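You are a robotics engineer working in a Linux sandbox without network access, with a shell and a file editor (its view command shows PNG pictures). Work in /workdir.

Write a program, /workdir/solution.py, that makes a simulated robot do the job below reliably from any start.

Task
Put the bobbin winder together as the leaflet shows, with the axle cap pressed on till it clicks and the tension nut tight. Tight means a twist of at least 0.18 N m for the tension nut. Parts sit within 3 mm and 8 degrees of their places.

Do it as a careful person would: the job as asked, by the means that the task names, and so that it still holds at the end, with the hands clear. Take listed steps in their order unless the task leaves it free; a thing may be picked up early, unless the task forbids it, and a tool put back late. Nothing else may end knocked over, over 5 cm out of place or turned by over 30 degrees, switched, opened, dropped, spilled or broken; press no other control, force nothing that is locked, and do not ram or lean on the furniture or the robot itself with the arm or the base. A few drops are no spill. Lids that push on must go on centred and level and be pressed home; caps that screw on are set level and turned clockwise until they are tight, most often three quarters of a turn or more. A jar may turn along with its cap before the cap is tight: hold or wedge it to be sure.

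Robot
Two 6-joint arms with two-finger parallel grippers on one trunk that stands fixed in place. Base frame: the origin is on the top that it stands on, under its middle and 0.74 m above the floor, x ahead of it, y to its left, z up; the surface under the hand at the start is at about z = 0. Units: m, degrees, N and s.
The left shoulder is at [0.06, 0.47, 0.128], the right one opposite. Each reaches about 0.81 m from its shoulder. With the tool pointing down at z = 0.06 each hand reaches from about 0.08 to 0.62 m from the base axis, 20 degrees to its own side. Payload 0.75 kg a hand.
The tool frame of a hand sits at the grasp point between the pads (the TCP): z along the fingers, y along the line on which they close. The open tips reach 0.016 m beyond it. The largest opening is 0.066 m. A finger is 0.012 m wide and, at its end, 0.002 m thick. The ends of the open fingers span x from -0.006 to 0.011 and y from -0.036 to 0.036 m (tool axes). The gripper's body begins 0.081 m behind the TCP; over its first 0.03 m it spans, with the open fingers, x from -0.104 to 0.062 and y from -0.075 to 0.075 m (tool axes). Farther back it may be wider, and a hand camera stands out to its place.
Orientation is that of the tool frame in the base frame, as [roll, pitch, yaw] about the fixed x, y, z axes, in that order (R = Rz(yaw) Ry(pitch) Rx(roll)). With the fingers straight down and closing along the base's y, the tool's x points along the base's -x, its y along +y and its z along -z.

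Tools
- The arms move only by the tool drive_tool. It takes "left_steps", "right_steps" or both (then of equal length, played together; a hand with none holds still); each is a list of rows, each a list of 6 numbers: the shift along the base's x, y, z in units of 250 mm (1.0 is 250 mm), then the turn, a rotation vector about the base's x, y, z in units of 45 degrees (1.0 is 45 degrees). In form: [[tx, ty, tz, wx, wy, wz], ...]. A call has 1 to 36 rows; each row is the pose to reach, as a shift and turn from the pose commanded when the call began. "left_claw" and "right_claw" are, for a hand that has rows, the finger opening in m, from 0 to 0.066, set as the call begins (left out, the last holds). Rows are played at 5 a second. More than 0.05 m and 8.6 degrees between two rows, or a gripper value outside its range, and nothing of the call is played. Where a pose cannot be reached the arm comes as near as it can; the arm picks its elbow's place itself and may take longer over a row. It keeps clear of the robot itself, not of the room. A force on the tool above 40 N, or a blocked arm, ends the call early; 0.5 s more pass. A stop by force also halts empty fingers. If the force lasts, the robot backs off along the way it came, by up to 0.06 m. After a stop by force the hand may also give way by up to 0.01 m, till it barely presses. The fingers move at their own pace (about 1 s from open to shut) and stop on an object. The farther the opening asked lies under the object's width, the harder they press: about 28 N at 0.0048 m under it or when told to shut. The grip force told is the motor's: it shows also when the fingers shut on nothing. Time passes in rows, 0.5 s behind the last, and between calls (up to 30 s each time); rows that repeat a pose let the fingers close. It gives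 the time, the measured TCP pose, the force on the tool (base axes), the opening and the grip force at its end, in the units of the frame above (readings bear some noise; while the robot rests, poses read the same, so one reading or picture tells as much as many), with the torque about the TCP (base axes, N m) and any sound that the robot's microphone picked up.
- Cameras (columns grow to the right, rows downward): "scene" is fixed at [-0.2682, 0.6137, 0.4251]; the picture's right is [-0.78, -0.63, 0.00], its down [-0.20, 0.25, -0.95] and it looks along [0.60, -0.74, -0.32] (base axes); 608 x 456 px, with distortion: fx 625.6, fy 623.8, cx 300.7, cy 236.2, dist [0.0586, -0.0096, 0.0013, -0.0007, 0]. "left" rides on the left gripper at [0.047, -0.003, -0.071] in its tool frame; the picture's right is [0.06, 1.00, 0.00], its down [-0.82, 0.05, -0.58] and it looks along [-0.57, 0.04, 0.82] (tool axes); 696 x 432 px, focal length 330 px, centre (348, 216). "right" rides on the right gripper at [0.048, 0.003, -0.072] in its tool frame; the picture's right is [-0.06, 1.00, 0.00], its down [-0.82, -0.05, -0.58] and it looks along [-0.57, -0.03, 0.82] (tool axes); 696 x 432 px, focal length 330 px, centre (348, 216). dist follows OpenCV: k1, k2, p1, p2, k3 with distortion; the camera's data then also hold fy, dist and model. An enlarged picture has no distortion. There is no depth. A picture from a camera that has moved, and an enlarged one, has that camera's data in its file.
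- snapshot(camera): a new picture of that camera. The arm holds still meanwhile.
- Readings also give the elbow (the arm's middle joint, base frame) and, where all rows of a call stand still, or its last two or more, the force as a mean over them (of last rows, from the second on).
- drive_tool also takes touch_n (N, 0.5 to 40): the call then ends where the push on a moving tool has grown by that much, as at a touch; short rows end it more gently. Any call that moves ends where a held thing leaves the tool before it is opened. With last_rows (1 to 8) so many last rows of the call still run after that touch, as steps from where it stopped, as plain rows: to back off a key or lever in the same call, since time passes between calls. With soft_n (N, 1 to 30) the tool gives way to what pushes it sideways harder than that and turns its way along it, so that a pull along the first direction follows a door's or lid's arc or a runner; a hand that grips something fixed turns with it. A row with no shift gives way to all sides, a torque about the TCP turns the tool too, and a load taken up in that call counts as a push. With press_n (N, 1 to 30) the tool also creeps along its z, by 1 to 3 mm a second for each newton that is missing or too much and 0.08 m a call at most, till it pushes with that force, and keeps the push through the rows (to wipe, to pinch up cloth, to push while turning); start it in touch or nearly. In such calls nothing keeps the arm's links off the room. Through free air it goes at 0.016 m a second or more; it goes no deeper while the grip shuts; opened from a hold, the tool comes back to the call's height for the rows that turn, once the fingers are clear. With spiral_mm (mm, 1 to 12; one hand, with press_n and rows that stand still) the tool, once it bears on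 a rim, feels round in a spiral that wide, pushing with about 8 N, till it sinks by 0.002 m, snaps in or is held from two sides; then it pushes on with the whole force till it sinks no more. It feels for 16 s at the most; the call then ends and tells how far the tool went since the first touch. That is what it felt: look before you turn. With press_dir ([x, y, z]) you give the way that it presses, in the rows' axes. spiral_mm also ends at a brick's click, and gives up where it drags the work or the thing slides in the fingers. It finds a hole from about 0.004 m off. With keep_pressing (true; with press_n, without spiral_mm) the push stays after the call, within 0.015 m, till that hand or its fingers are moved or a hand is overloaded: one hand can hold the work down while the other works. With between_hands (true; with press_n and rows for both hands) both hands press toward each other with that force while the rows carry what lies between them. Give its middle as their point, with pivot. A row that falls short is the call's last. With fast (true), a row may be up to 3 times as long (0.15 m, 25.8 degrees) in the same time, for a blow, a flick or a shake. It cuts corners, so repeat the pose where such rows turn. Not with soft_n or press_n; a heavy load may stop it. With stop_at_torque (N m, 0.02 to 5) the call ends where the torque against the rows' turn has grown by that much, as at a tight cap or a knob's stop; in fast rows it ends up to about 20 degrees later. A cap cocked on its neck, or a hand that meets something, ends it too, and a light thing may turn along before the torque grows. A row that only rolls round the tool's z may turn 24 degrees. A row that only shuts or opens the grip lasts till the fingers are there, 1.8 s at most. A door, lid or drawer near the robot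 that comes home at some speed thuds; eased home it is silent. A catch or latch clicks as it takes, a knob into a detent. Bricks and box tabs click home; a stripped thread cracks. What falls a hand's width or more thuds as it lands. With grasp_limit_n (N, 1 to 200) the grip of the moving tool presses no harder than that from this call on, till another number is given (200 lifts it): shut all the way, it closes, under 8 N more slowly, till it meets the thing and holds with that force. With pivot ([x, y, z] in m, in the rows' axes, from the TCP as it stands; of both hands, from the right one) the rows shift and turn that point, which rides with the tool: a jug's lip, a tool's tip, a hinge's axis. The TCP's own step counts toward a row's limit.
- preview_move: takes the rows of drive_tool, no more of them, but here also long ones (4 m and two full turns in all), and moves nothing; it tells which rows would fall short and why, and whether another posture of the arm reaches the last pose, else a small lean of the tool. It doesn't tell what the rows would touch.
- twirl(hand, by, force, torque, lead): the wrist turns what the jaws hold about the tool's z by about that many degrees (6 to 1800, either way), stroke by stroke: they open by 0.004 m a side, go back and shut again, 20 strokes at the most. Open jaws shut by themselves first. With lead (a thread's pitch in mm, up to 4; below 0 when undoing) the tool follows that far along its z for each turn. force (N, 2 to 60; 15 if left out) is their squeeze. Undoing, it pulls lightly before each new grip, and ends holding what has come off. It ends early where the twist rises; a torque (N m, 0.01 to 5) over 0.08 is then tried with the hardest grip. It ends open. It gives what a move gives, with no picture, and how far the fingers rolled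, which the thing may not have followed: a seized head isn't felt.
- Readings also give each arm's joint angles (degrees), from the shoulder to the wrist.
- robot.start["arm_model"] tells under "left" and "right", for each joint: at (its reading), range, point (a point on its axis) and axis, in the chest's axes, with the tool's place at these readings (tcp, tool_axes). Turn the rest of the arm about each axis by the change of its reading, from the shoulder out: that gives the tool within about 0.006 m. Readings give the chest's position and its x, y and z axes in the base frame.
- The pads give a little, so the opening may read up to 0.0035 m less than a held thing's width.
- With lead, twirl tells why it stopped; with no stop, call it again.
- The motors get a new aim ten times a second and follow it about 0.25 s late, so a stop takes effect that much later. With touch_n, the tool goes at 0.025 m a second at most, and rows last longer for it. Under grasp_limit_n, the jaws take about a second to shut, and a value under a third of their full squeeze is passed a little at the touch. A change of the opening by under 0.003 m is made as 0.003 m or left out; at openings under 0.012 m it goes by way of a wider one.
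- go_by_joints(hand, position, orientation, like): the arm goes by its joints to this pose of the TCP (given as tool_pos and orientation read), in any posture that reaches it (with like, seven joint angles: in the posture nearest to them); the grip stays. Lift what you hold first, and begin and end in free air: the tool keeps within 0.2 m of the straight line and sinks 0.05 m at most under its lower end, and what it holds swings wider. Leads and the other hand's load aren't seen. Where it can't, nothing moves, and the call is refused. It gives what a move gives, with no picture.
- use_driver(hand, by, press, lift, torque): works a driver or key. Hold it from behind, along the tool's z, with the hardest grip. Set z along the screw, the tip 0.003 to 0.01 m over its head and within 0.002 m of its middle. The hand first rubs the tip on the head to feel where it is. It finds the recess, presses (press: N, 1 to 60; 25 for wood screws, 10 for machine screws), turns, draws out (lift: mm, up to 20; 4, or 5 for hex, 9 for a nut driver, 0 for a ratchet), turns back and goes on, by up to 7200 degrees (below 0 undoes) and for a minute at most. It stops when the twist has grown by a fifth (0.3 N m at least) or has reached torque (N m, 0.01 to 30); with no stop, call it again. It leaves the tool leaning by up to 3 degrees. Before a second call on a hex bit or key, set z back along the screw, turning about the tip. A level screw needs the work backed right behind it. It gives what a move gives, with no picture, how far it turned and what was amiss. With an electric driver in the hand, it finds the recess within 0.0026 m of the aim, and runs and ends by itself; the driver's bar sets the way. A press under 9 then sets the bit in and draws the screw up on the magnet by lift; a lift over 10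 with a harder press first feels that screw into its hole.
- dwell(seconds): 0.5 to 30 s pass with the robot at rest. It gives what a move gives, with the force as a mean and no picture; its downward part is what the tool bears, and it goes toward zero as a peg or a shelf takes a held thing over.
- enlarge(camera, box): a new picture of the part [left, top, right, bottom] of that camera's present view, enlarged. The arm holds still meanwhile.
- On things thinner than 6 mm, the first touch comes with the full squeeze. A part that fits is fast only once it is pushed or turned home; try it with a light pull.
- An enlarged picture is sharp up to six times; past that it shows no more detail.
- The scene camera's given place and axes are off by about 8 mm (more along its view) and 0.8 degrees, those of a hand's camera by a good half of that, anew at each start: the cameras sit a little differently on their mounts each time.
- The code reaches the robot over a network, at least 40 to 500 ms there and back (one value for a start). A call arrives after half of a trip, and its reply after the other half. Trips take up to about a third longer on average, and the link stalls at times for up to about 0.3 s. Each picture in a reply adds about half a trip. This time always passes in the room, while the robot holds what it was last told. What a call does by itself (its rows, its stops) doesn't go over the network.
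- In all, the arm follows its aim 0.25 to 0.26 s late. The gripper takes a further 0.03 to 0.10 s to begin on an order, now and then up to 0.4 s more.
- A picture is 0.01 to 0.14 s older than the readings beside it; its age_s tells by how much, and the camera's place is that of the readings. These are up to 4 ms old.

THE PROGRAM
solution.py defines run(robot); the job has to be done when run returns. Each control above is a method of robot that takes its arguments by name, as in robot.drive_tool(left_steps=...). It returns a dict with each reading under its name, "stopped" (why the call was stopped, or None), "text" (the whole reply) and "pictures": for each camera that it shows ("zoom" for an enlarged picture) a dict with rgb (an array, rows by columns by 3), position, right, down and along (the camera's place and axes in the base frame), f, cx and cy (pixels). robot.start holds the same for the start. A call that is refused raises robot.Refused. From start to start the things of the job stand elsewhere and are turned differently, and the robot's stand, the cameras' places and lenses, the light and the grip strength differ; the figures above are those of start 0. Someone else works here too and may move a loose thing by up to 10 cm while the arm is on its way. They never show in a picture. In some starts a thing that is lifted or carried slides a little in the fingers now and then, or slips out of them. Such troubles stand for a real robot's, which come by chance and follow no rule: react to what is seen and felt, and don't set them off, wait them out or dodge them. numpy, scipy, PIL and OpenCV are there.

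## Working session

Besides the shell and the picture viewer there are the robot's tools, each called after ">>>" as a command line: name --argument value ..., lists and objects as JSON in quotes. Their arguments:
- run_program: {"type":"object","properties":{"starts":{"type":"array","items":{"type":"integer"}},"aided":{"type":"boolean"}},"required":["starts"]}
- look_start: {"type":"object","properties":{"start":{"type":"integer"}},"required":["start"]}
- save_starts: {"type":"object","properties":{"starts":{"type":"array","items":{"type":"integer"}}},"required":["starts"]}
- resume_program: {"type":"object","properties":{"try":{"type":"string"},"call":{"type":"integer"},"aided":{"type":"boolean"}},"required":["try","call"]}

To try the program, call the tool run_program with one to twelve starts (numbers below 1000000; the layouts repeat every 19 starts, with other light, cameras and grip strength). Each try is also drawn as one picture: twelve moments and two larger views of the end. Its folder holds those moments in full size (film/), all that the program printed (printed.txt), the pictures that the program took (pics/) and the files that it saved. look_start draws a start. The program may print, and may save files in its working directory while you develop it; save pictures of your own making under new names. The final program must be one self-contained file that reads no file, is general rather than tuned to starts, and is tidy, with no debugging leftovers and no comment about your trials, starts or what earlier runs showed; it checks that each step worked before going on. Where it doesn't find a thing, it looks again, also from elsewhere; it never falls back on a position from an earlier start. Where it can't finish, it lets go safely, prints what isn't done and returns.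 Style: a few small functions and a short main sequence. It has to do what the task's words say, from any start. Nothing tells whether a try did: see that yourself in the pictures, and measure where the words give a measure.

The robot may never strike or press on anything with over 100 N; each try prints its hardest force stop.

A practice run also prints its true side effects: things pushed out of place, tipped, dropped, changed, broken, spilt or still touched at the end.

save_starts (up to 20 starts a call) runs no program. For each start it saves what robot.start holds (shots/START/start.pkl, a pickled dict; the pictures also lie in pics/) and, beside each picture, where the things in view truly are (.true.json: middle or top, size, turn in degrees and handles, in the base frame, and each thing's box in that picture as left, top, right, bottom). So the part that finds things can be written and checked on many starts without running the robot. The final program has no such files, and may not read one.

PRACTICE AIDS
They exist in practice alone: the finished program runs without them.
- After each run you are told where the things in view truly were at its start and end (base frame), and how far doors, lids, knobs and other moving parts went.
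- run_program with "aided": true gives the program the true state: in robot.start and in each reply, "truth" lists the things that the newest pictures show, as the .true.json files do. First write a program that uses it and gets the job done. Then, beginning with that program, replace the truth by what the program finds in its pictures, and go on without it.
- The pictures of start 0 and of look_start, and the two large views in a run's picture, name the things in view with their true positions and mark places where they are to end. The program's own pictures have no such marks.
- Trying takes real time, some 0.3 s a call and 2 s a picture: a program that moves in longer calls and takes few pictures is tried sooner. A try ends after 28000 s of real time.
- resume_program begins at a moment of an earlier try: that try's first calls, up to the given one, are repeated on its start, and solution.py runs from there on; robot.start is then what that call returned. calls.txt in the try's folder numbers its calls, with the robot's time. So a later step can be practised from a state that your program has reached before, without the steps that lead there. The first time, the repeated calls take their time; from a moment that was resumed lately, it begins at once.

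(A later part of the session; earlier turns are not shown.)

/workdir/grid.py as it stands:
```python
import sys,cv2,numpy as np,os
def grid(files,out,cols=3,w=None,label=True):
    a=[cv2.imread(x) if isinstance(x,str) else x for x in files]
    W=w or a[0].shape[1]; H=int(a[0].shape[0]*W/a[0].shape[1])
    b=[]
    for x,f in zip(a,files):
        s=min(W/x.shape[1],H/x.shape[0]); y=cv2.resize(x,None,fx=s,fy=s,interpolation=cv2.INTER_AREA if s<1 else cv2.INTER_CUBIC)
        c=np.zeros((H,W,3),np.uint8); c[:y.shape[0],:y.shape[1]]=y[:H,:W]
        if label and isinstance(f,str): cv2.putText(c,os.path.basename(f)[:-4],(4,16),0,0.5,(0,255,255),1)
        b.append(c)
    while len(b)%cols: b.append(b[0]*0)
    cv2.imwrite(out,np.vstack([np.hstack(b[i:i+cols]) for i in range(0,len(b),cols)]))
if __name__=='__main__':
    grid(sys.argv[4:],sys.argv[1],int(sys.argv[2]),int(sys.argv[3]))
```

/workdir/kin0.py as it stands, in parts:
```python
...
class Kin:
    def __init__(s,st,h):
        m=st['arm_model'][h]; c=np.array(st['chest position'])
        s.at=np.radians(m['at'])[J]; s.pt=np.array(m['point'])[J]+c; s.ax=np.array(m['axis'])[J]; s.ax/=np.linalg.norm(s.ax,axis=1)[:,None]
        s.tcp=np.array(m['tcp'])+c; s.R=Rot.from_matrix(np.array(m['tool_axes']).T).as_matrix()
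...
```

>>> run_program --starts '[3,17,22]' --aided true

```text
start 3: the program ran to its end; ended at 76 s after 63 calls; force stops 0; side effects: none; picture: runs/012_start3/film.png
truly, at the start (base frame, m): winder base middle [0.292, -0.022, 0.042], turned -90.0 degrees; crank wheel middle [0.372, -0.238, 0.027], turned -110.0 degrees; tyred spindle middle [0.183, -0.088, 0.027], turned -105.0 degrees; brass bobbin middle [0.222, -0.192, 0.02], turned -90.0 degrees; tension disc middle [0.292, 0.228, 0.016], turned -90.0 degrees; tension disc middle [0.292, 0.158, 0.016], turned -90.0 degrees; spool felt middle [0.367, 0.228, 0.017], turned -90.0 degrees; thread spool middle [0.426, 0.203, 0.034], turned 70.0 degrees; axle cap middle [0.197, -0.011, 0.014], turned -30.0 degrees; tension nut middle [0.153, 0.124, 0.014], turned -60.0 degrees; bobbin winder board middle [0.292, -0.022, 0.009], turned -90.0 degrees; bobbin winder leaflet middle [0.577, -0.017, 0.133], turned -92.0 degrees
truly, at the end (base frame, m): winder base middle [0.292, -0.022, 0.042], turned -90.0 degrees; crank wheel middle [0.372, -0.238, 0.027], turned -110.0 degrees; tyred spindle middle [0.183, -0.088, 0.027], turned -105.0 degrees; brass bobbin middle [0.222, -0.192, 0.02], turned -90.0 degrees; tension disc middle [0.292, 0.228, 0.016], turned -90.0 degrees; tension disc middle [0.292, 0.158, 0.016], turned -90.0 degrees; spool felt middle [0.367, 0.228, 0.017], turned -90.0 degrees; thread spool middle [0.426, 0.203, 0.034], turned 70.0 degrees; axle cap middle [0.197, -0.011, 0.014], turned -30.0 degrees; tension nut middle [0.153, 0.124, 0.014], turned -60.0 degrees; blue toddler t-shirt middle [0.339, -0.506, 0.032], its own corners (two of the hem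, then the upper outer ends) [[0.418, -0.502, 0.001], [0.346, -0.51, 0.001], [0.29, -0.408, 0.001], [0.394, -0.583, 0.001]], the middle of its top edge [0.255, -0.483, 0.005], 20% lying open; bobbin winder board middle [0.292, -0.022, 0.009], turned -90.0 degrees; bobbin winder leaflet middle [0.577, -0.017, 0.133], turned -92.0 degrees

start 17: the program ran to its end; ended at 67 s after 63 calls; force stops 0; side effects: none; picture: runs/012_start17/film.png
truly, at the start (base frame, m): winder base middle [0.292, -0.072, 0.042], turned -90.0 degrees; crank wheel middle [0.363, -0.245, 0.027], turned 94.0 degrees; tyred spindle middle [0.195, -0.085, 0.027], turned -158.0 degrees; brass bobbin middle [0.222, -0.242, 0.02], turned -90.0 degrees; tension disc middle [0.292, 0.178, 0.016], turned -90.0 degrees; tension disc middle [0.292, 0.108, 0.016], turned -90.0 degrees; spool felt middle [0.367, 0.178, 0.017], turned -90.0 degrees; thread spool middle [0.419, -0.048, 0.034], turned 59.0 degrees; axle cap middle [0.196, -0.042, 0.014], turned -9.0 degrees; tension nut middle [0.269, 0.225, 0.014], turned -98.0 degrees; bobbin winder board middle [0.292, -0.072, 0.009], turned -90.0 degrees; bobbin winder leaflet middle [0.579, -0.096, 0.133], turned -89.0 degrees
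truly, at the end (base frame, m): winder base middle [0.292, -0.072, 0.042], turned -90.0 degrees; crank wheel middle [0.363, -0.245, 0.027], turned 94.0 degrees; tyred spindle middle [0.195, -0.085, 0.027], turned -158.0 degrees; brass bobbin middle [0.222, -0.242, 0.02], turned -90.0 degrees; tension disc middle [0.292, 0.178, 0.016], turned -90.0 degrees; tension disc middle [0.292, 0.108, 0.016], turned -90.0 degrees; spool felt middle [0.367, 0.178, 0.017], turned -90.0 degrees; thread spool middle [0.419, -0.048, 0.034], turned 59.0 degrees; axle cap middle [0.196, -0.042, 0.014], turned -9.0 degrees; tension nut middle [0.269, 0.225, 0.014], turned -98.0 degrees; bobbin winder board middle [0.292, -0.072, 0.009], turned -90.0 degrees; blue toddler t-shirt middle [0.339, -0.556, 0.032], its own corners (two of the hem, then the upper outer ends) [[0.418, -0.551, 0.001], [0.346, -0.56, 0.001], [0.29, -0.458, 0.001], [0.394, -0.633, 0.001]], the middle of its top edge [0.255, -0.533, 0.005], 20% lying open; bobbin winder leaflet middle [0.579, -0.096, 0.133], turned -89.0 degrees

start 22: the program ran to its end; ended at 74 s after 63 calls; force stops 0; side effects: none; picture: runs/012_start22/film.png
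truly, at the start (base frame, m): winder base middle [0.292, -0.022, 0.042], turned -90.0 degrees; crank wheel middle [0.372, -0.238, 0.027], turned -110.0 degrees; tyred spindle middle [0.183, -0.088, 0.027], turned -105.0 degrees; brass bobbin middle [0.222, -0.192, 0.02], turned -90.0 degrees; tension disc middle [0.292, 0.228, 0.016], turned -90.0 degrees; tension disc middle [0.292, 0.158, 0.016], turned -90.0 degrees; spool felt middle [0.367, 0.228, 0.017], turned -90.0 degrees; thread spool middle [0.426, 0.203, 0.034], turned 70.0 degrees; axle cap middle [0.197, -0.011, 0.014], turned -30.0 degrees; tension nut middle [0.153, 0.124, 0.014], turned -60.0 degrees; bobbin winder board middle [0.292, -0.022, 0.009], turned -90.0 degrees; bobbin winder leaflet middle [0.577, -0.017, 0.133], turned -92.0 degrees
truly, at the end (base frame, m): winder base middle [0.292, -0.022, 0.042], turned -90.0 degrees; crank wheel middle [0.372, -0.238, 0.027], turned -110.0 degrees; tyred spindle middle [0.183, -0.088, 0.027], turned -105.0 degrees; brass bobbin middle [0.222, -0.192, 0.02], turned -90.0 degrees; tension disc middle [0.292, 0.228, 0.016], turned -90.0 degrees; tension disc middle [0.292, 0.158, 0.016], turned -90.0 degrees; spool felt middle [0.367, 0.228, 0.017], turned -90.0 degrees; thread spool middle [0.426, 0.203, 0.034], turned 70.0 degrees; axle cap middle [0.197, -0.011, 0.014], turned -30.0 degrees; tension nut middle [0.153, 0.124, 0.014], turned -60.0 degrees; blue toddler t-shirt middle [0.339, -0.506, 0.032], its own corners (two of the hem, then the upper outer ends) [[0.418, -0.501, 0.001], [0.346, -0.51, 0.001], [0.29, -0.408, 0.001], [0.394, -0.583, 0.001]], the middle of its top edge [0.255, -0.483, 0.005], 20% lying open; bobbin winder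 board middle [0.292, -0.022, 0.009], turned -90.0 degrees; bobbin winder leaflet middle [0.577, -0.017, 0.133], turned -92.0 degrees
```

```bash
cd /workdir; ls runs; cat runs/01[234]*/printed.txt
```

```text
002_start1
003_start10
004_start10
005_start10
006_start10
007_start8
008_start3
009_start17
010_start3
011_start3
012_start17
012_start22
012_start3
```

```bash
mkdir -p /workdir/src; cd /workdir; cat > src/a_head.py <<'E'
"""Puts the bobbin winder together in the order of its leaflet.

The hand cameras measure the fingers, the winder base and each part by fitting their outlines to
the edges in a picture. Lengths are in m unless they are multiplied by MM, angles in degrees unless
they are joint angles. A pose is a 4 x 4 matrix in the robot's base frame.
"""
from collections import namedtuple
from functools import cached_property

import cv2
import numpy as np
from scipy.ndimage import gaussian_filter1d, maximum_filter
from scipy.optimize import least_squares
from scipy.spatial.transform import Rotation

MM = 0.001
X, Y, Z = np.eye(3)


# ---------------------------------------------------------------- poses

def unit(v):
    return v / np.maximum(np.linalg.norm(v, axis=-1, keepdims=True), 1e-12)


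def frame(rotation=np.eye(3), position=(0, 0, 0)):
    pose = np.eye(4)
    pose[:3, :3], pose[:3, 3] = rotation, position
    return pose


def inverse(pose):
    return frame(pose[:3, :3].T, -pose[:3, 3] @ pose[:3, :3])


def carry(pose, points):
    return np.asarray(points) @ pose[:3, :3].T + pose[:3, 3]


def shifted(pose, by):
    return frame(pose[:3, :3], pose[:3, 3] + by)


def spin(rotvec):
    """The rotation matrix of a rotation vector in radians."""
    return cv2.Rodrigues(np.asarray(rotvec, float))[0]


def turn(axis, degrees):
    return spin(np.radians(degrees) * axis)


def turn_onto(a, b):
    """The least rotation that takes the direction a to the direction b."""
    axis = np.cross(a, b)
    return spin(unit(axis) * np.arctan2(np.linalg.norm(axis), a @ b))


def turned(pose, rotation, about):
    return frame(rotation @ pose[:3, :3], about + rotation @ (pose[:3, 3] - about))


def difference(a, b):
    """Shift and rotation vector that lead from pose a to pose b."""
    return np.r_[b[:3, 3] - a[:3, 3], Rotation.from_matrix(b[:3, :3] @ a[:3, :3].T).as_rotvec()]


def moved(pose, by):
    return frame(spin(by[3:]) @ pose[:3, :3], pose[:3, 3] + by[:3])


def angle(a, b):
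    return np.degrees(np.arccos(np.clip(unit(a) @ unit(b), -1, 1)))


def heading(v):
    return np.degrees(np.arctan2(v[1], v[0]))


def wrapped(degrees):
    return (degrees + 180) % 360 - 180


def pointing_down(yaw=0.0, lean=0.0):
    """Tool axes: the hand camera faces along yaw, and lean tips the fingers back toward it."""
    return turn(Z, yaw) @ turn(Y, lean) @ np.diag([-1.0, 1.0, -1.0])


E
cat > src/c_vision.py <<'E'
# ---------------------------------------------------------------- pictures

def camera_pose(picture):
    axes = np.array([picture["right"], picture["down"], picture["along"]]).T
    return frame(Rotation.from_matrix(axes).as_matrix(), picture["position"])


class View:
    """A picture with its camera and, for a hand camera, the pose and opening of that hand."""

    def __init__(self, picture, camera, tool=None, gap=0.0):
        self.rgb, self.camera, self.tool, self.gap = picture["rgb"], camera, tool, gap
        self.eye, self.f = camera[:3, 3], picture["f"]
        self.middle = np.array([picture["cx"], picture["cy"]]) - 0.5
        self.size = np.array(self.rgb.shape[1::-1])
        if "dist" in picture:
            lens = np.array([[self.f, 0, self.middle[0]], [0, picture["fy"], self.middle[1]], [0, 0, 1]])
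            pinhole = np.array([[self.f, 0, self.middle[0]], [0, self.f, self.middle[1]], [0, 0, 1]])
            self.rgb = cv2.undistort(self.rgb, lens, np.asarray(picture["dist"], float), None, pinhole)

    def depth(self, points):
        return np.maximum((points - self.eye) @ self.camera[:3, 2], 2 * MM)

    def pixels(self, points):
        across = (points - self.eye) @ self.camera[:3, :2]
        return self.middle + self.f * across / self.depth(points)[..., None]

    def on_level(self, pixels, height):
        """Where the rays through these pixels meet a level plane."""
        rays = (np.asarray(pixels) - self.middle) / self.f @ self.camera[:3, :2].T + self.camera[:3, 2]
        return self.eye + rays * (height - self.eye[2]) / np.minimum(rays[..., 2:], -0.01)

    @cached_property
    def colour(self):
        return cv2.GaussianBlur(self.rgb.astype(np.float32), (0, 0), 0.7)

    @cached_property
    def teal(self):
        red, green = self.colour[..., 0], self.colour[..., 1]
        return (green - red) / (cv2.GaussianBlur(green, (0, 0), 6) + 30)

    @cached_property
    def finger_mask(self):
        mask = np.zeros(self.rgb.shape[:2], np.uint8)
        for side in (1, -1):
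            corners = (FINGER_COVER + self.gap / 2 * Y) * [1, side, 1]
            cv2.fillPoly(mask, [self.pixels(carry(self.tool, corners)).astype(np.int32)], 1)
        return cv2.distanceTransform(1 - mask, cv2.DIST_L2, 3) < self.f * 0.011

    def shows(self, points):
        """Which points lie in the picture and not behind a finger."""
        pixels = self.pixels(points)
        shown = ((pixels > 3) & (pixels < self.size - 4)).all(-1)
        if self.tool is not None:
            column, row = np.moveaxis(np.clip(pixels, 0, self.size - 1).astype(int), -1, 0)
            shown &= ~self.finger_mask[row, column]
        return shown


def sample(image, pixels):
    pixels = np.asarray(pixels, np.float32)
    return cv2.remap(image, pixels[..., 0], pixels[..., 1], cv2.INTER_LINEAR, borderMode=cv2.BORDER_REPLICATE)


# ---------------------------------------------------------------- outlines
# An outline is an array with one row for each sample of an edge: its point, its tangent, the way
# out of the shape and what to look for there.

ANY_EDGE, TEAL_INSIDE, TEAL_OUTSIDE = 0, 1, -1


def samples(points, tangents, outward, kind):
    return np.hstack([*np.broadcast_arrays(points, tangents, outward), np.full((len(points), 1), kind)])


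def circle(middle, radius, count, kind=ANY_EDGE):
    angles = (np.arange(count) + 0.5) * 2 * np.pi / count
    outward = np.stack([np.cos(angles), np.sin(angles), 0 * angles], 1)
    return samples(middle + radius * outward, np.cross(Z, outward), outward, kind)


def flank(a, b, radius, eye, toward, count, kind=ANY_EDGE):
    """One side of the silhouette of a rod from a to b."""
    along = unit(b - a)
    to_eye = eye - a - along * ((eye - a) @ along)
    across = unit(np.cross(along, to_eye))
    share = min(radius / np.linalg.norm(to_eye), 1.0)
    outward = unit(to_eye) * share + across * np.sign(across @ toward) * np.sqrt(1 - share ** 2)
    points = a + np.outer((np.arange(count) + 0.5) / count, b - a)
    return samples(points + radius * outward, along, outward, kind)


def behind(points, eye, drums):
    """Which points upright drums (x, y, radius, bottom, top) hide from the eye."""
    rays, hidden = eye - points, np.zeros(len(points), bool)
    rise = np.where(abs(rays[:, 2]) < 1e-9, 1e-9, rays[:, 2])
    for x, y, radius, bottom, top in drums:
        ends = np.sort([(bottom - points[:, 2]) / rise, (top - points[:, 2]) / rise], axis=0)
        first, last = np.maximum(ends[0], 0), np.minimum(ends[1], 1)
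        offsets = points[:, :2] - [x, y]
        nearest = np.clip(-(offsets * rays[:, :2]).sum(1) / ((rays[:, :2] ** 2).sum(1) + 1e-12), first, last)
        hidden |= (last > first) & (np.linalg.norm(offsets + nearest[:, None] * rays[:, :2], axis=1) < radius)
    return hidden


def part_outline(part, eye):
    rows = [circle(height * Z, radius, int(np.clip(radius / MM * 5, 20, 100))) for radius, height in part.rings]
    for radius, bottom, top in part.drums:
        count = int((top - bottom) / (1.6 * MM))
        if count >= 3 and np.linalg.norm(eye[:2]) > 1.3 * radius:
            rows += [flank(bottom * Z, top * Z, radius, eye, side * np.cross(Z, eye), count) for side in (1, -1)]
    rows = np.vstack(rows)
    solid = [(0, 0, radius - 0.15 * MM, bottom + 0.1 * MM, top - 0.1 * MM) for radius, bottom, top in part.drums]
    return rows[~behind(rows[:, :3], eye, solid)]


def base_outline(eye, fitted=()):
    """The rim of the plate and the bright faces of its pins, but not what fitted parts cover."""
    rows, half = [], PLATE[:2] / 2 - PLATE_ROUNDING
    for k, (out, along) in enumerate(((X, Y), (Y, X))):
        for side in (1, -1):
            middle, reach = side * half[k] * out - PLATE_ROUNDING * Z, (half[1 - k] - 4 * MM) * along
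            if side * eye[k] < half[k] + 2 * PLATE_ROUNDING:
                rows.append(flank(middle - reach, middle + reach, PLATE_ROUNDING, eye, side * out + Z,
                                  (36, 60)[k], TEAL_INSIDE))
    solid = []
    for pin in PINS:
        rows.append(circle(pin.foot + (pin.top - MM) * Z, pin.radius, 20, TEAL_OUTSIDE))
        if pin.collar:
            rows.append(circle(pin.foot + pin.seat * Z, pin.collar, 44, TEAL_OUTSIDE))
        solid.append((*pin.foot[:2], pin.radius + MM, 0, pin.top - 3 * MM))
    solid += [(*part.pin.foot[:2], part.radius + 2 * MM, 0, part.seat + part.height + 4 * MM) for part in fitted]
    rows = np.vstack(rows)
    return rows[~behind(rows[:, :3], eye, solid)]


def finger_outline(gap):
    rows = []
    for a, b, outward, count in FINGER_EDGES:
        points = (a + np.outer((np.arange(count) + 0.5) / count, np.subtract(b, a))) * MM + gap / 2 * Y
        rows += [samples(points * mirror, unit(np.subtract(b, a)) * mirror, np.multiply(outward, mirror), ANY_EDGE)
                 for mirror in ([1, 1, 1], [1, -1, 1])]
    return np.vstack(rows)


# ---------------------------------------------------------------- fitting outlines to pictures

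Fit = namedtuple("Fit", "pose share count spread")


def placed_outline(view, outline, pose, hidden=None):
    """The samples that the view shows: their points, their normals in the picture and their kinds."""
    rows = outline(carry(inverse(pose), view.eye))
    points = carry(pose, rows[:, :3])
    shown = view.shows(points)
    if hidden:
        shown &= ~hidden(view, points)
    rows, points = rows[shown], points[shown]
    pixels = view.pixels(points)
    tangents, outward = (view.pixels(points + 1e-4 * rows[:, k:k + 3] @ pose[:3, :3].T) - pixels for k in (3, 6))
    normals = unit(tangents[:, ::-1] * [-1, 1])
    return points, normals * np.where((normals * outward).sum(1) < 0, -1, 1)[:, None], rows[:, 9]


def nearest_edges(view, points, normals, kinds, reach):
    """Pixels of the best edge along each normal, and which samples found one."""
    pixels = view.pixels(points)
    limits = np.maximum(reach * view.f / view.depth(points), 2.0)[:, None]
    steps = np.arange(-np.ceil(limits.max()) - 3, np.ceil(limits.max()) + 3.1, 0.5)
    lines = pixels[:, None] + steps[:, None] * normals[:, None]
    beside = (normals[:, ::-1] * [-1, 1])[:, None]

    def slopes(image):
        return 2 * gaussian_filter1d(sum(sample(image, lines + k * beside) for k in (-1.5, 0, 1.5)) / 3, 1.6, 1, 1)

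    if kinds.any():
        strength = -slopes(view.teal) * kinds[:, None] / 0.009
    else:
        strength = np.linalg.norm(slopes(view.colour), axis=2) / 2.2
    peaks = (strength >= np.roll(strength, 1, 1)) & (strength > np.roll(strength, -1, 1))
    peaks &= (strength > 1) & (abs(steps) <= limits)
    best = np.clip((peaks * np.sqrt(abs(strength)) * np.exp(-0.5 * (steps / limits) ** 2)).argmax(1), 1, len(steps) - 2)
    a, b, c = (strength[np.arange(len(best)), best + k] for k in (-1, 0, 1))
    offsets = steps[best] + np.clip(0.25 * (a - c) / np.minimum(a - 2 * b + c, -1e-9), -0.25, 0.25)
    return pixels + offsets[:, None] * normals, peaks.any(1)


def misfits(view, pose, local, normals, edges):
    """How far samples lie from their edges, the derivative by the pose, and the noise, all in m."""
    points = carry(pose, local)
    pixels, scale = view.pixels(points), view.depth(points) / view.f
    by_shift = np.c_[normals, -((pixels - view.middle) * normals).sum(1) / view.f] @ view.camera[:3, :3].T
    return (((pixels - edges) * normals).sum(1) * scale, np.c_[by_shift, np.cross(points - pose[:3, 3], by_shift)],
            np.hypot(0.3 * scale, 0.05 * MM))


def fit(views, outline, pose, reaches, hidden=None, tilt=5.0, shift=0.02):
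    """Draws the pose onto the edges, looking for them within each reach (mm) in turn.

    tilt and shift tell how far the given pose may be off. The fit holds the pose, the share and
    count of samples that lie on an edge, and the covariance of the pose.
    """
    guess, prior = pose, np.diag(np.r_[[shift] * 3, [np.radians(tilt)] * 3] ** -2.0)
    for reach in np.multiply(reaches, MM):
        matches, shown = [], 0
        for view in views:
            points, normals, kinds = placed_outline(view, outline, pose, hidden)
            if len(points):
                edges, found = nearest_edges(view, points, normals, kinds, reach)
                matches.append((view, carry(inverse(pose), points[found]), normals[found], edges[found]))
                shown += len(points)
        if not matches:
            return Fit(pose, 0.0, 0, np.linalg.inv(prior))
        for _ in range(4):
            errors, slopes, noise = map(np.concatenate, zip(*(misfits(m[0], pose, *m[1:]) for m in matches)))
            width = np.maximum(reach / 4, 1.5 * noise)
            weights = 1 / (1 + (errors / width) ** 2) ** 2 / (2 * width) ** 2
            stiffness = (slopes.T * weights) @ slopes + prior
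            pose = moved(pose, np.linalg.solve(stiffness, prior @ difference(pose, guess) - slopes.T @ (weights * errors)))
    count = int((abs(errors) < 2.5 * noise).sum())
    return Fit(pose, count / shown, count, np.linalg.inv(stiffness))


def edge_support(view, points, normals, kinds, shifts, step):
    """For each shift of the samples, how well edges run along them (0 to 1)."""
    blur = max(0.6 * step * view.f / view.depth(points).mean(), 0.8)
    places = points + shifts[:, None]
    pixels, (nx, ny) = view.pixels(places), normals.T
    if kinds.any():
        image = cv2.GaussianBlur(view.teal, (0, 0), blur)
        gx, gy = (sample(cv2.Sobel(image, -1, *d) / 8, pixels) for d in ((1, 0), (0, 1)))
        strength = (-(gx * nx + gy * ny) * kinds - abs(gx * ny - gy * nx)) * blur / 0.03
    else:
        gx, gy = (cv2.Sobel(np.log(view.colour + 20), -1, *d) / 8 for d in ((1, 0), (0, 1)))
        tensor = cv2.GaussianBlur(np.dstack([(gx * gx).sum(2), (gx * gy).sum(2), (gy * gy).sum(2)]), (0, 0), blur)
        xx, xy, yy = np.moveaxis(sample(tensor, pixels), -1, 0)
        across = np.maximum(xx * nx * nx + 2 * xy * nx * ny + yy * ny * ny, 0)
        strength = (np.sqrt(across) - np.sqrt(np.maximum(xx + yy - across, 0))) * np.sqrt(blur) / 0.05
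    strength = np.maximum(strength, 0)
    return (strength / (1 + strength) * view.shows(places)).mean(1)


def search(view, outline, pose, span, rise, step, hidden=None, keep=3):
    """The poses with the most edge support, within span beside the given one and rise along the ray."""
    points, normals, kinds = placed_outline(view, outline, pose, hidden)
    if len(points) < 10:
        return []
    ray = unit(pose[:3, 3] - view.eye)
    beside = unit(np.cross(view.camera[:3, 1], ray))
    counts = int(span / step), int(span / step), int(rise / (5 * step))
    grid = np.stack(np.meshgrid(*(np.arange(-n, n + 1) for n in counts), indexing="ij"), -1)
    shifts = grid @ (step * np.array([beside, np.cross(ray, beside), 5 * ray]))
    every = slice(None, None, max(1, len(points) // 70))
    scores = edge_support(view, points[every], normals[every], kinds[every], shifts.reshape(-1, 3), step)
    scores = scores.reshape(grid.shape[:3])
    peaks = scores == maximum_filter(scores, (5, 5, 9))
    return [shifted(pose, shift) for shift in shifts[peaks][np.argsort(-scores[peaks])[:keep]]]


E
cat > src/b_model.py <<'E'
# ---------------------------------------------------------------- the things of the job

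Pin = namedtuple("Pin", "foot radius top collar seat")


def pin_in_mm(x, y, *sizes):
    return Pin(np.array([x, y, 0]) * MM, *np.multiply(sizes, MM))


# The winder base's frame is in the middle of its plate's top, x toward the axle.
PLATE, PLATE_ROUNDING, PLATE_TOP = np.array([220, 124, 18]) * MM, 3 * MM, 24 * MM
AXLE = pin_in_mm(52, 0, 5, 44.8, 11, 3.9)
STUB = pin_in_mm(-6, 0, 3, 23.6, 7, 3.9)
STUD = pin_in_mm(-62, -32, 3, 42.5, 8, 18)
SPOOL_PIN = pin_in_mm(-78, 32, 3, 52.8, 0, 0)
PINS = (AXLE, STUB, STUD, SPOOL_PIN)

FINGER_COVER = np.array([(6, 0, 16), (6, 2, 16), (14, 12, -12), (14, 300, -12), (-25, 300, -55), (-22, 2, -55), (-6, 0, 16)]) * MM
FINGER_EDGES = []

E
cat > dev.py <<'E'
import glob,pickle,os
exec(''.join(open(f).read() for f in sorted(glob.glob('/workdir/src/[a-c]_*.py'))))
from grid import grid
def load(run): return pickle.load(open(glob.glob(f'/workdir/runs/{run}*/log.pkl')[0],'rb'))
def rpose(r,h): return frame(Rotation.from_euler('xyz',r[h+'_orientation'],degrees=True).as_matrix(),r[h+'_tool_pos'])
def mount_of(st,h):
    m=st['arm_model'][h]
    return inverse(frame(Rotation.from_matrix(np.array(m['tool_axes']).T).as_matrix(),st[h+'_tool_pos']))@camera_pose(st['pictures'][h])
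def mkview(pic,st,h,gap=0.066,mask=True):
    cam=camera_pose(pic); v=View(pic,cam,cam@inverse(mount_of(st,h)),gap)
    if not mask: v.tool0=v.tool; v.tool=None
    return v
def draw(v,pts,scale=1,col=(0,0,255),im=None):
    if im is None: im=cv2.resize(v.rgb[...,::-1],None,fx=scale,fy=scale,interpolation=cv2.INTER_CUBIC)
    for p in pts:
        if np.all(abs(p)<3000): cv2.circle(im,tuple(((p+.5)*scale*16-8).astype(int)),14,col,-1,cv2.LINE_AA,4)
    return im
def show(v,outline,pose,scale=1,hidden=None,**k): return draw(v,v.pixels(placed_outline(v,outline,pose,hidden)[0]),scale,**k)
F=lambda q,n=1:' '.join('%6.*f'%(n,u) for u in np.ravel(q))
E
cat > mfing.py <<'E'
from dev import *
import dev
st,log=load('010')
views=[]
for k,a,r in log:
    if k=='move': gap=r['right_finger_gap']
    elif a['tag']=='gap' and gap>0.01: views.append(mkview(list(r['pictures'].values())[0],st,'right',gap,False))
print([v.gap for v in views], F(mount_of(st,'right')[:3,3]*1e3))
def setp(z):
    th,ox,oy,ix,iy,w=z
    dev.FINGER_EDGES[:]=[((6,th,16),(6+ox,th+oy,-4),(0,1,1),20),((-6,0,16),(-6-ix,iy,-24),(0,-1,0),24),((6,0,16),(-6,0,16),(0,-1,1),12),((6,0,16),(6,th,16),(1,0,1),3)]
z=np.array([2,5,9,9,1.2,0]); dx=np.zeros(6)
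def P(v,dx): return v.tool0@frame(spin(dx[3:]),dx[:3])
for reach in (8,6,4,2,1,.6,.6):
    setp(z); M=[]
    for v in views:
        rows=finger_outline(v.gap); pose=P(v,dx); sh=v.shows(carry(pose,rows[:,:3]))
        pts,n,kd=placed_outline(v,lambda e:rows,pose); e,f=nearest_edges(v,pts,n,kd,reach*MM); M.append((sh,n,e,f))
    def R(x):
        setp(x[:6]); return np.concatenate([((v.pixels(carry(P(v,x[6:]),finger_outline(v.gap)[sh,:3]))-e)*n).sum(1)[f] for v,(sh,n,e,f) in zip(views,M)]+[x[9:]/np.radians(.5)*.5,(x[:6]-[2,5,9,9,1.2,0])*.1])
    s=least_squares(R,np.r_[z,dx],loss='cauchy',f_scale=max(.4,reach),x_scale=[1]*6+[.001]*3+[.01]*3); z,dx=s.x[:6],s.x[6:]
    print(F(z,2),'|',F(dx[:3]*1e3,2),F(np.degrees(dx[3:]),2),np.median(abs(s.fun)))
setp(z)
grid([show(v,lambda e:finger_outline(v.gap),P(v,dx)) for v in (views[0],views[1],views[5],views[7])],'v/a.png',2)
E
python3 mfing.py
```

```text
[0.066, 0.066, 0.045, 0.045, 0.03, 0.03, 0.016, 0.016]   47.5    2.8  -71.8
  1.27   4.98  11.90   8.12   4.04  -0.00 |  -4.21  -0.02   5.56  -0.45   5.59   0.03 0.4624434387289107
  0.88   6.63  11.08   5.34   3.62   0.00 |  -4.85   0.01   6.03  -0.42   9.29   0.07 0.326252326723139
  0.91   8.08  11.72   2.49   3.47  -0.00 |  -5.78   0.01   6.39  -0.43  13.30   0.05 0.27989586437441866
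  0.96   9.10  11.96   0.87   3.41  -0.00 |  -6.31  -0.00   6.57  -0.43  15.81   0.01 0.2588393716307526
  0.99   9.85  12.19  -0.13   3.39   0.00 |  -6.65  -0.01   6.63  -0.42  17.59  -0.01 0.22169999620875971
  0.96  10.15  12.31  -0.41   3.39   0.00 |  -6.75  -0.02   6.58  -0.41  18.26  -0.02 0.20113389226034206
  0.95  10.19  12.28  -0.43   3.39   0.00 |  -6.76  -0.02   6.58  -0.41  18.31  -0.02 0.1934266474769592
```

View /workdir/v/a.png

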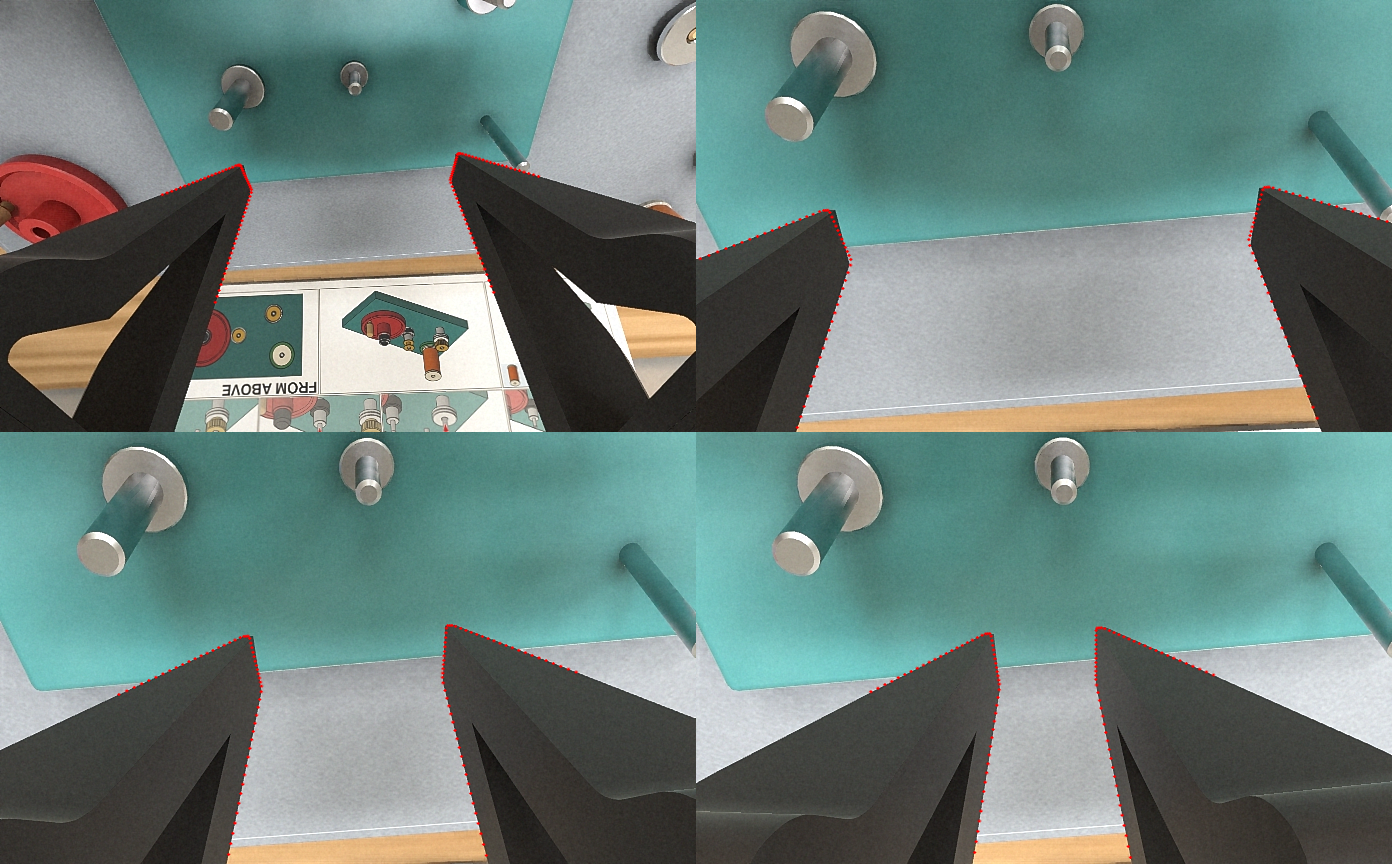

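```bash
cd /workdir; ls; ls src runs; wc -l src/*.py *.py
```

```text
X.pkl
X2.pkl
an10.py
an10b.py
an11.py
dev.py
eng0.py
grid.py
kin0.py
lib0.py
mbase.py
mbase2.py
mfing.py
mont.py
pics
plot.py
runs
shots
solution.py
src
start0
v
runs:
002_start1
003_start10
004_start10
005_start10
006_start10
007_start8
008_start3
009_start17
010_start3
011_start3
012_start17
012_start22
012_start3

src:
a_head.py
b_model.py
c_vision.py
   88 src/a_head.py
   20 src/b_model.py
  259 src/c_vision.py
   21 an10.py
   13 an10b.py
   13 an11.py
   19 dev.py
   53 eng0.py
   14 grid.py
   21 kin0.py
   43 lib0.py
   45 mbase.py
   29 mbase2.py
   24 mfing.py
   22 mont.py
   12 plot.py
   57 solution.py
  753 total
```

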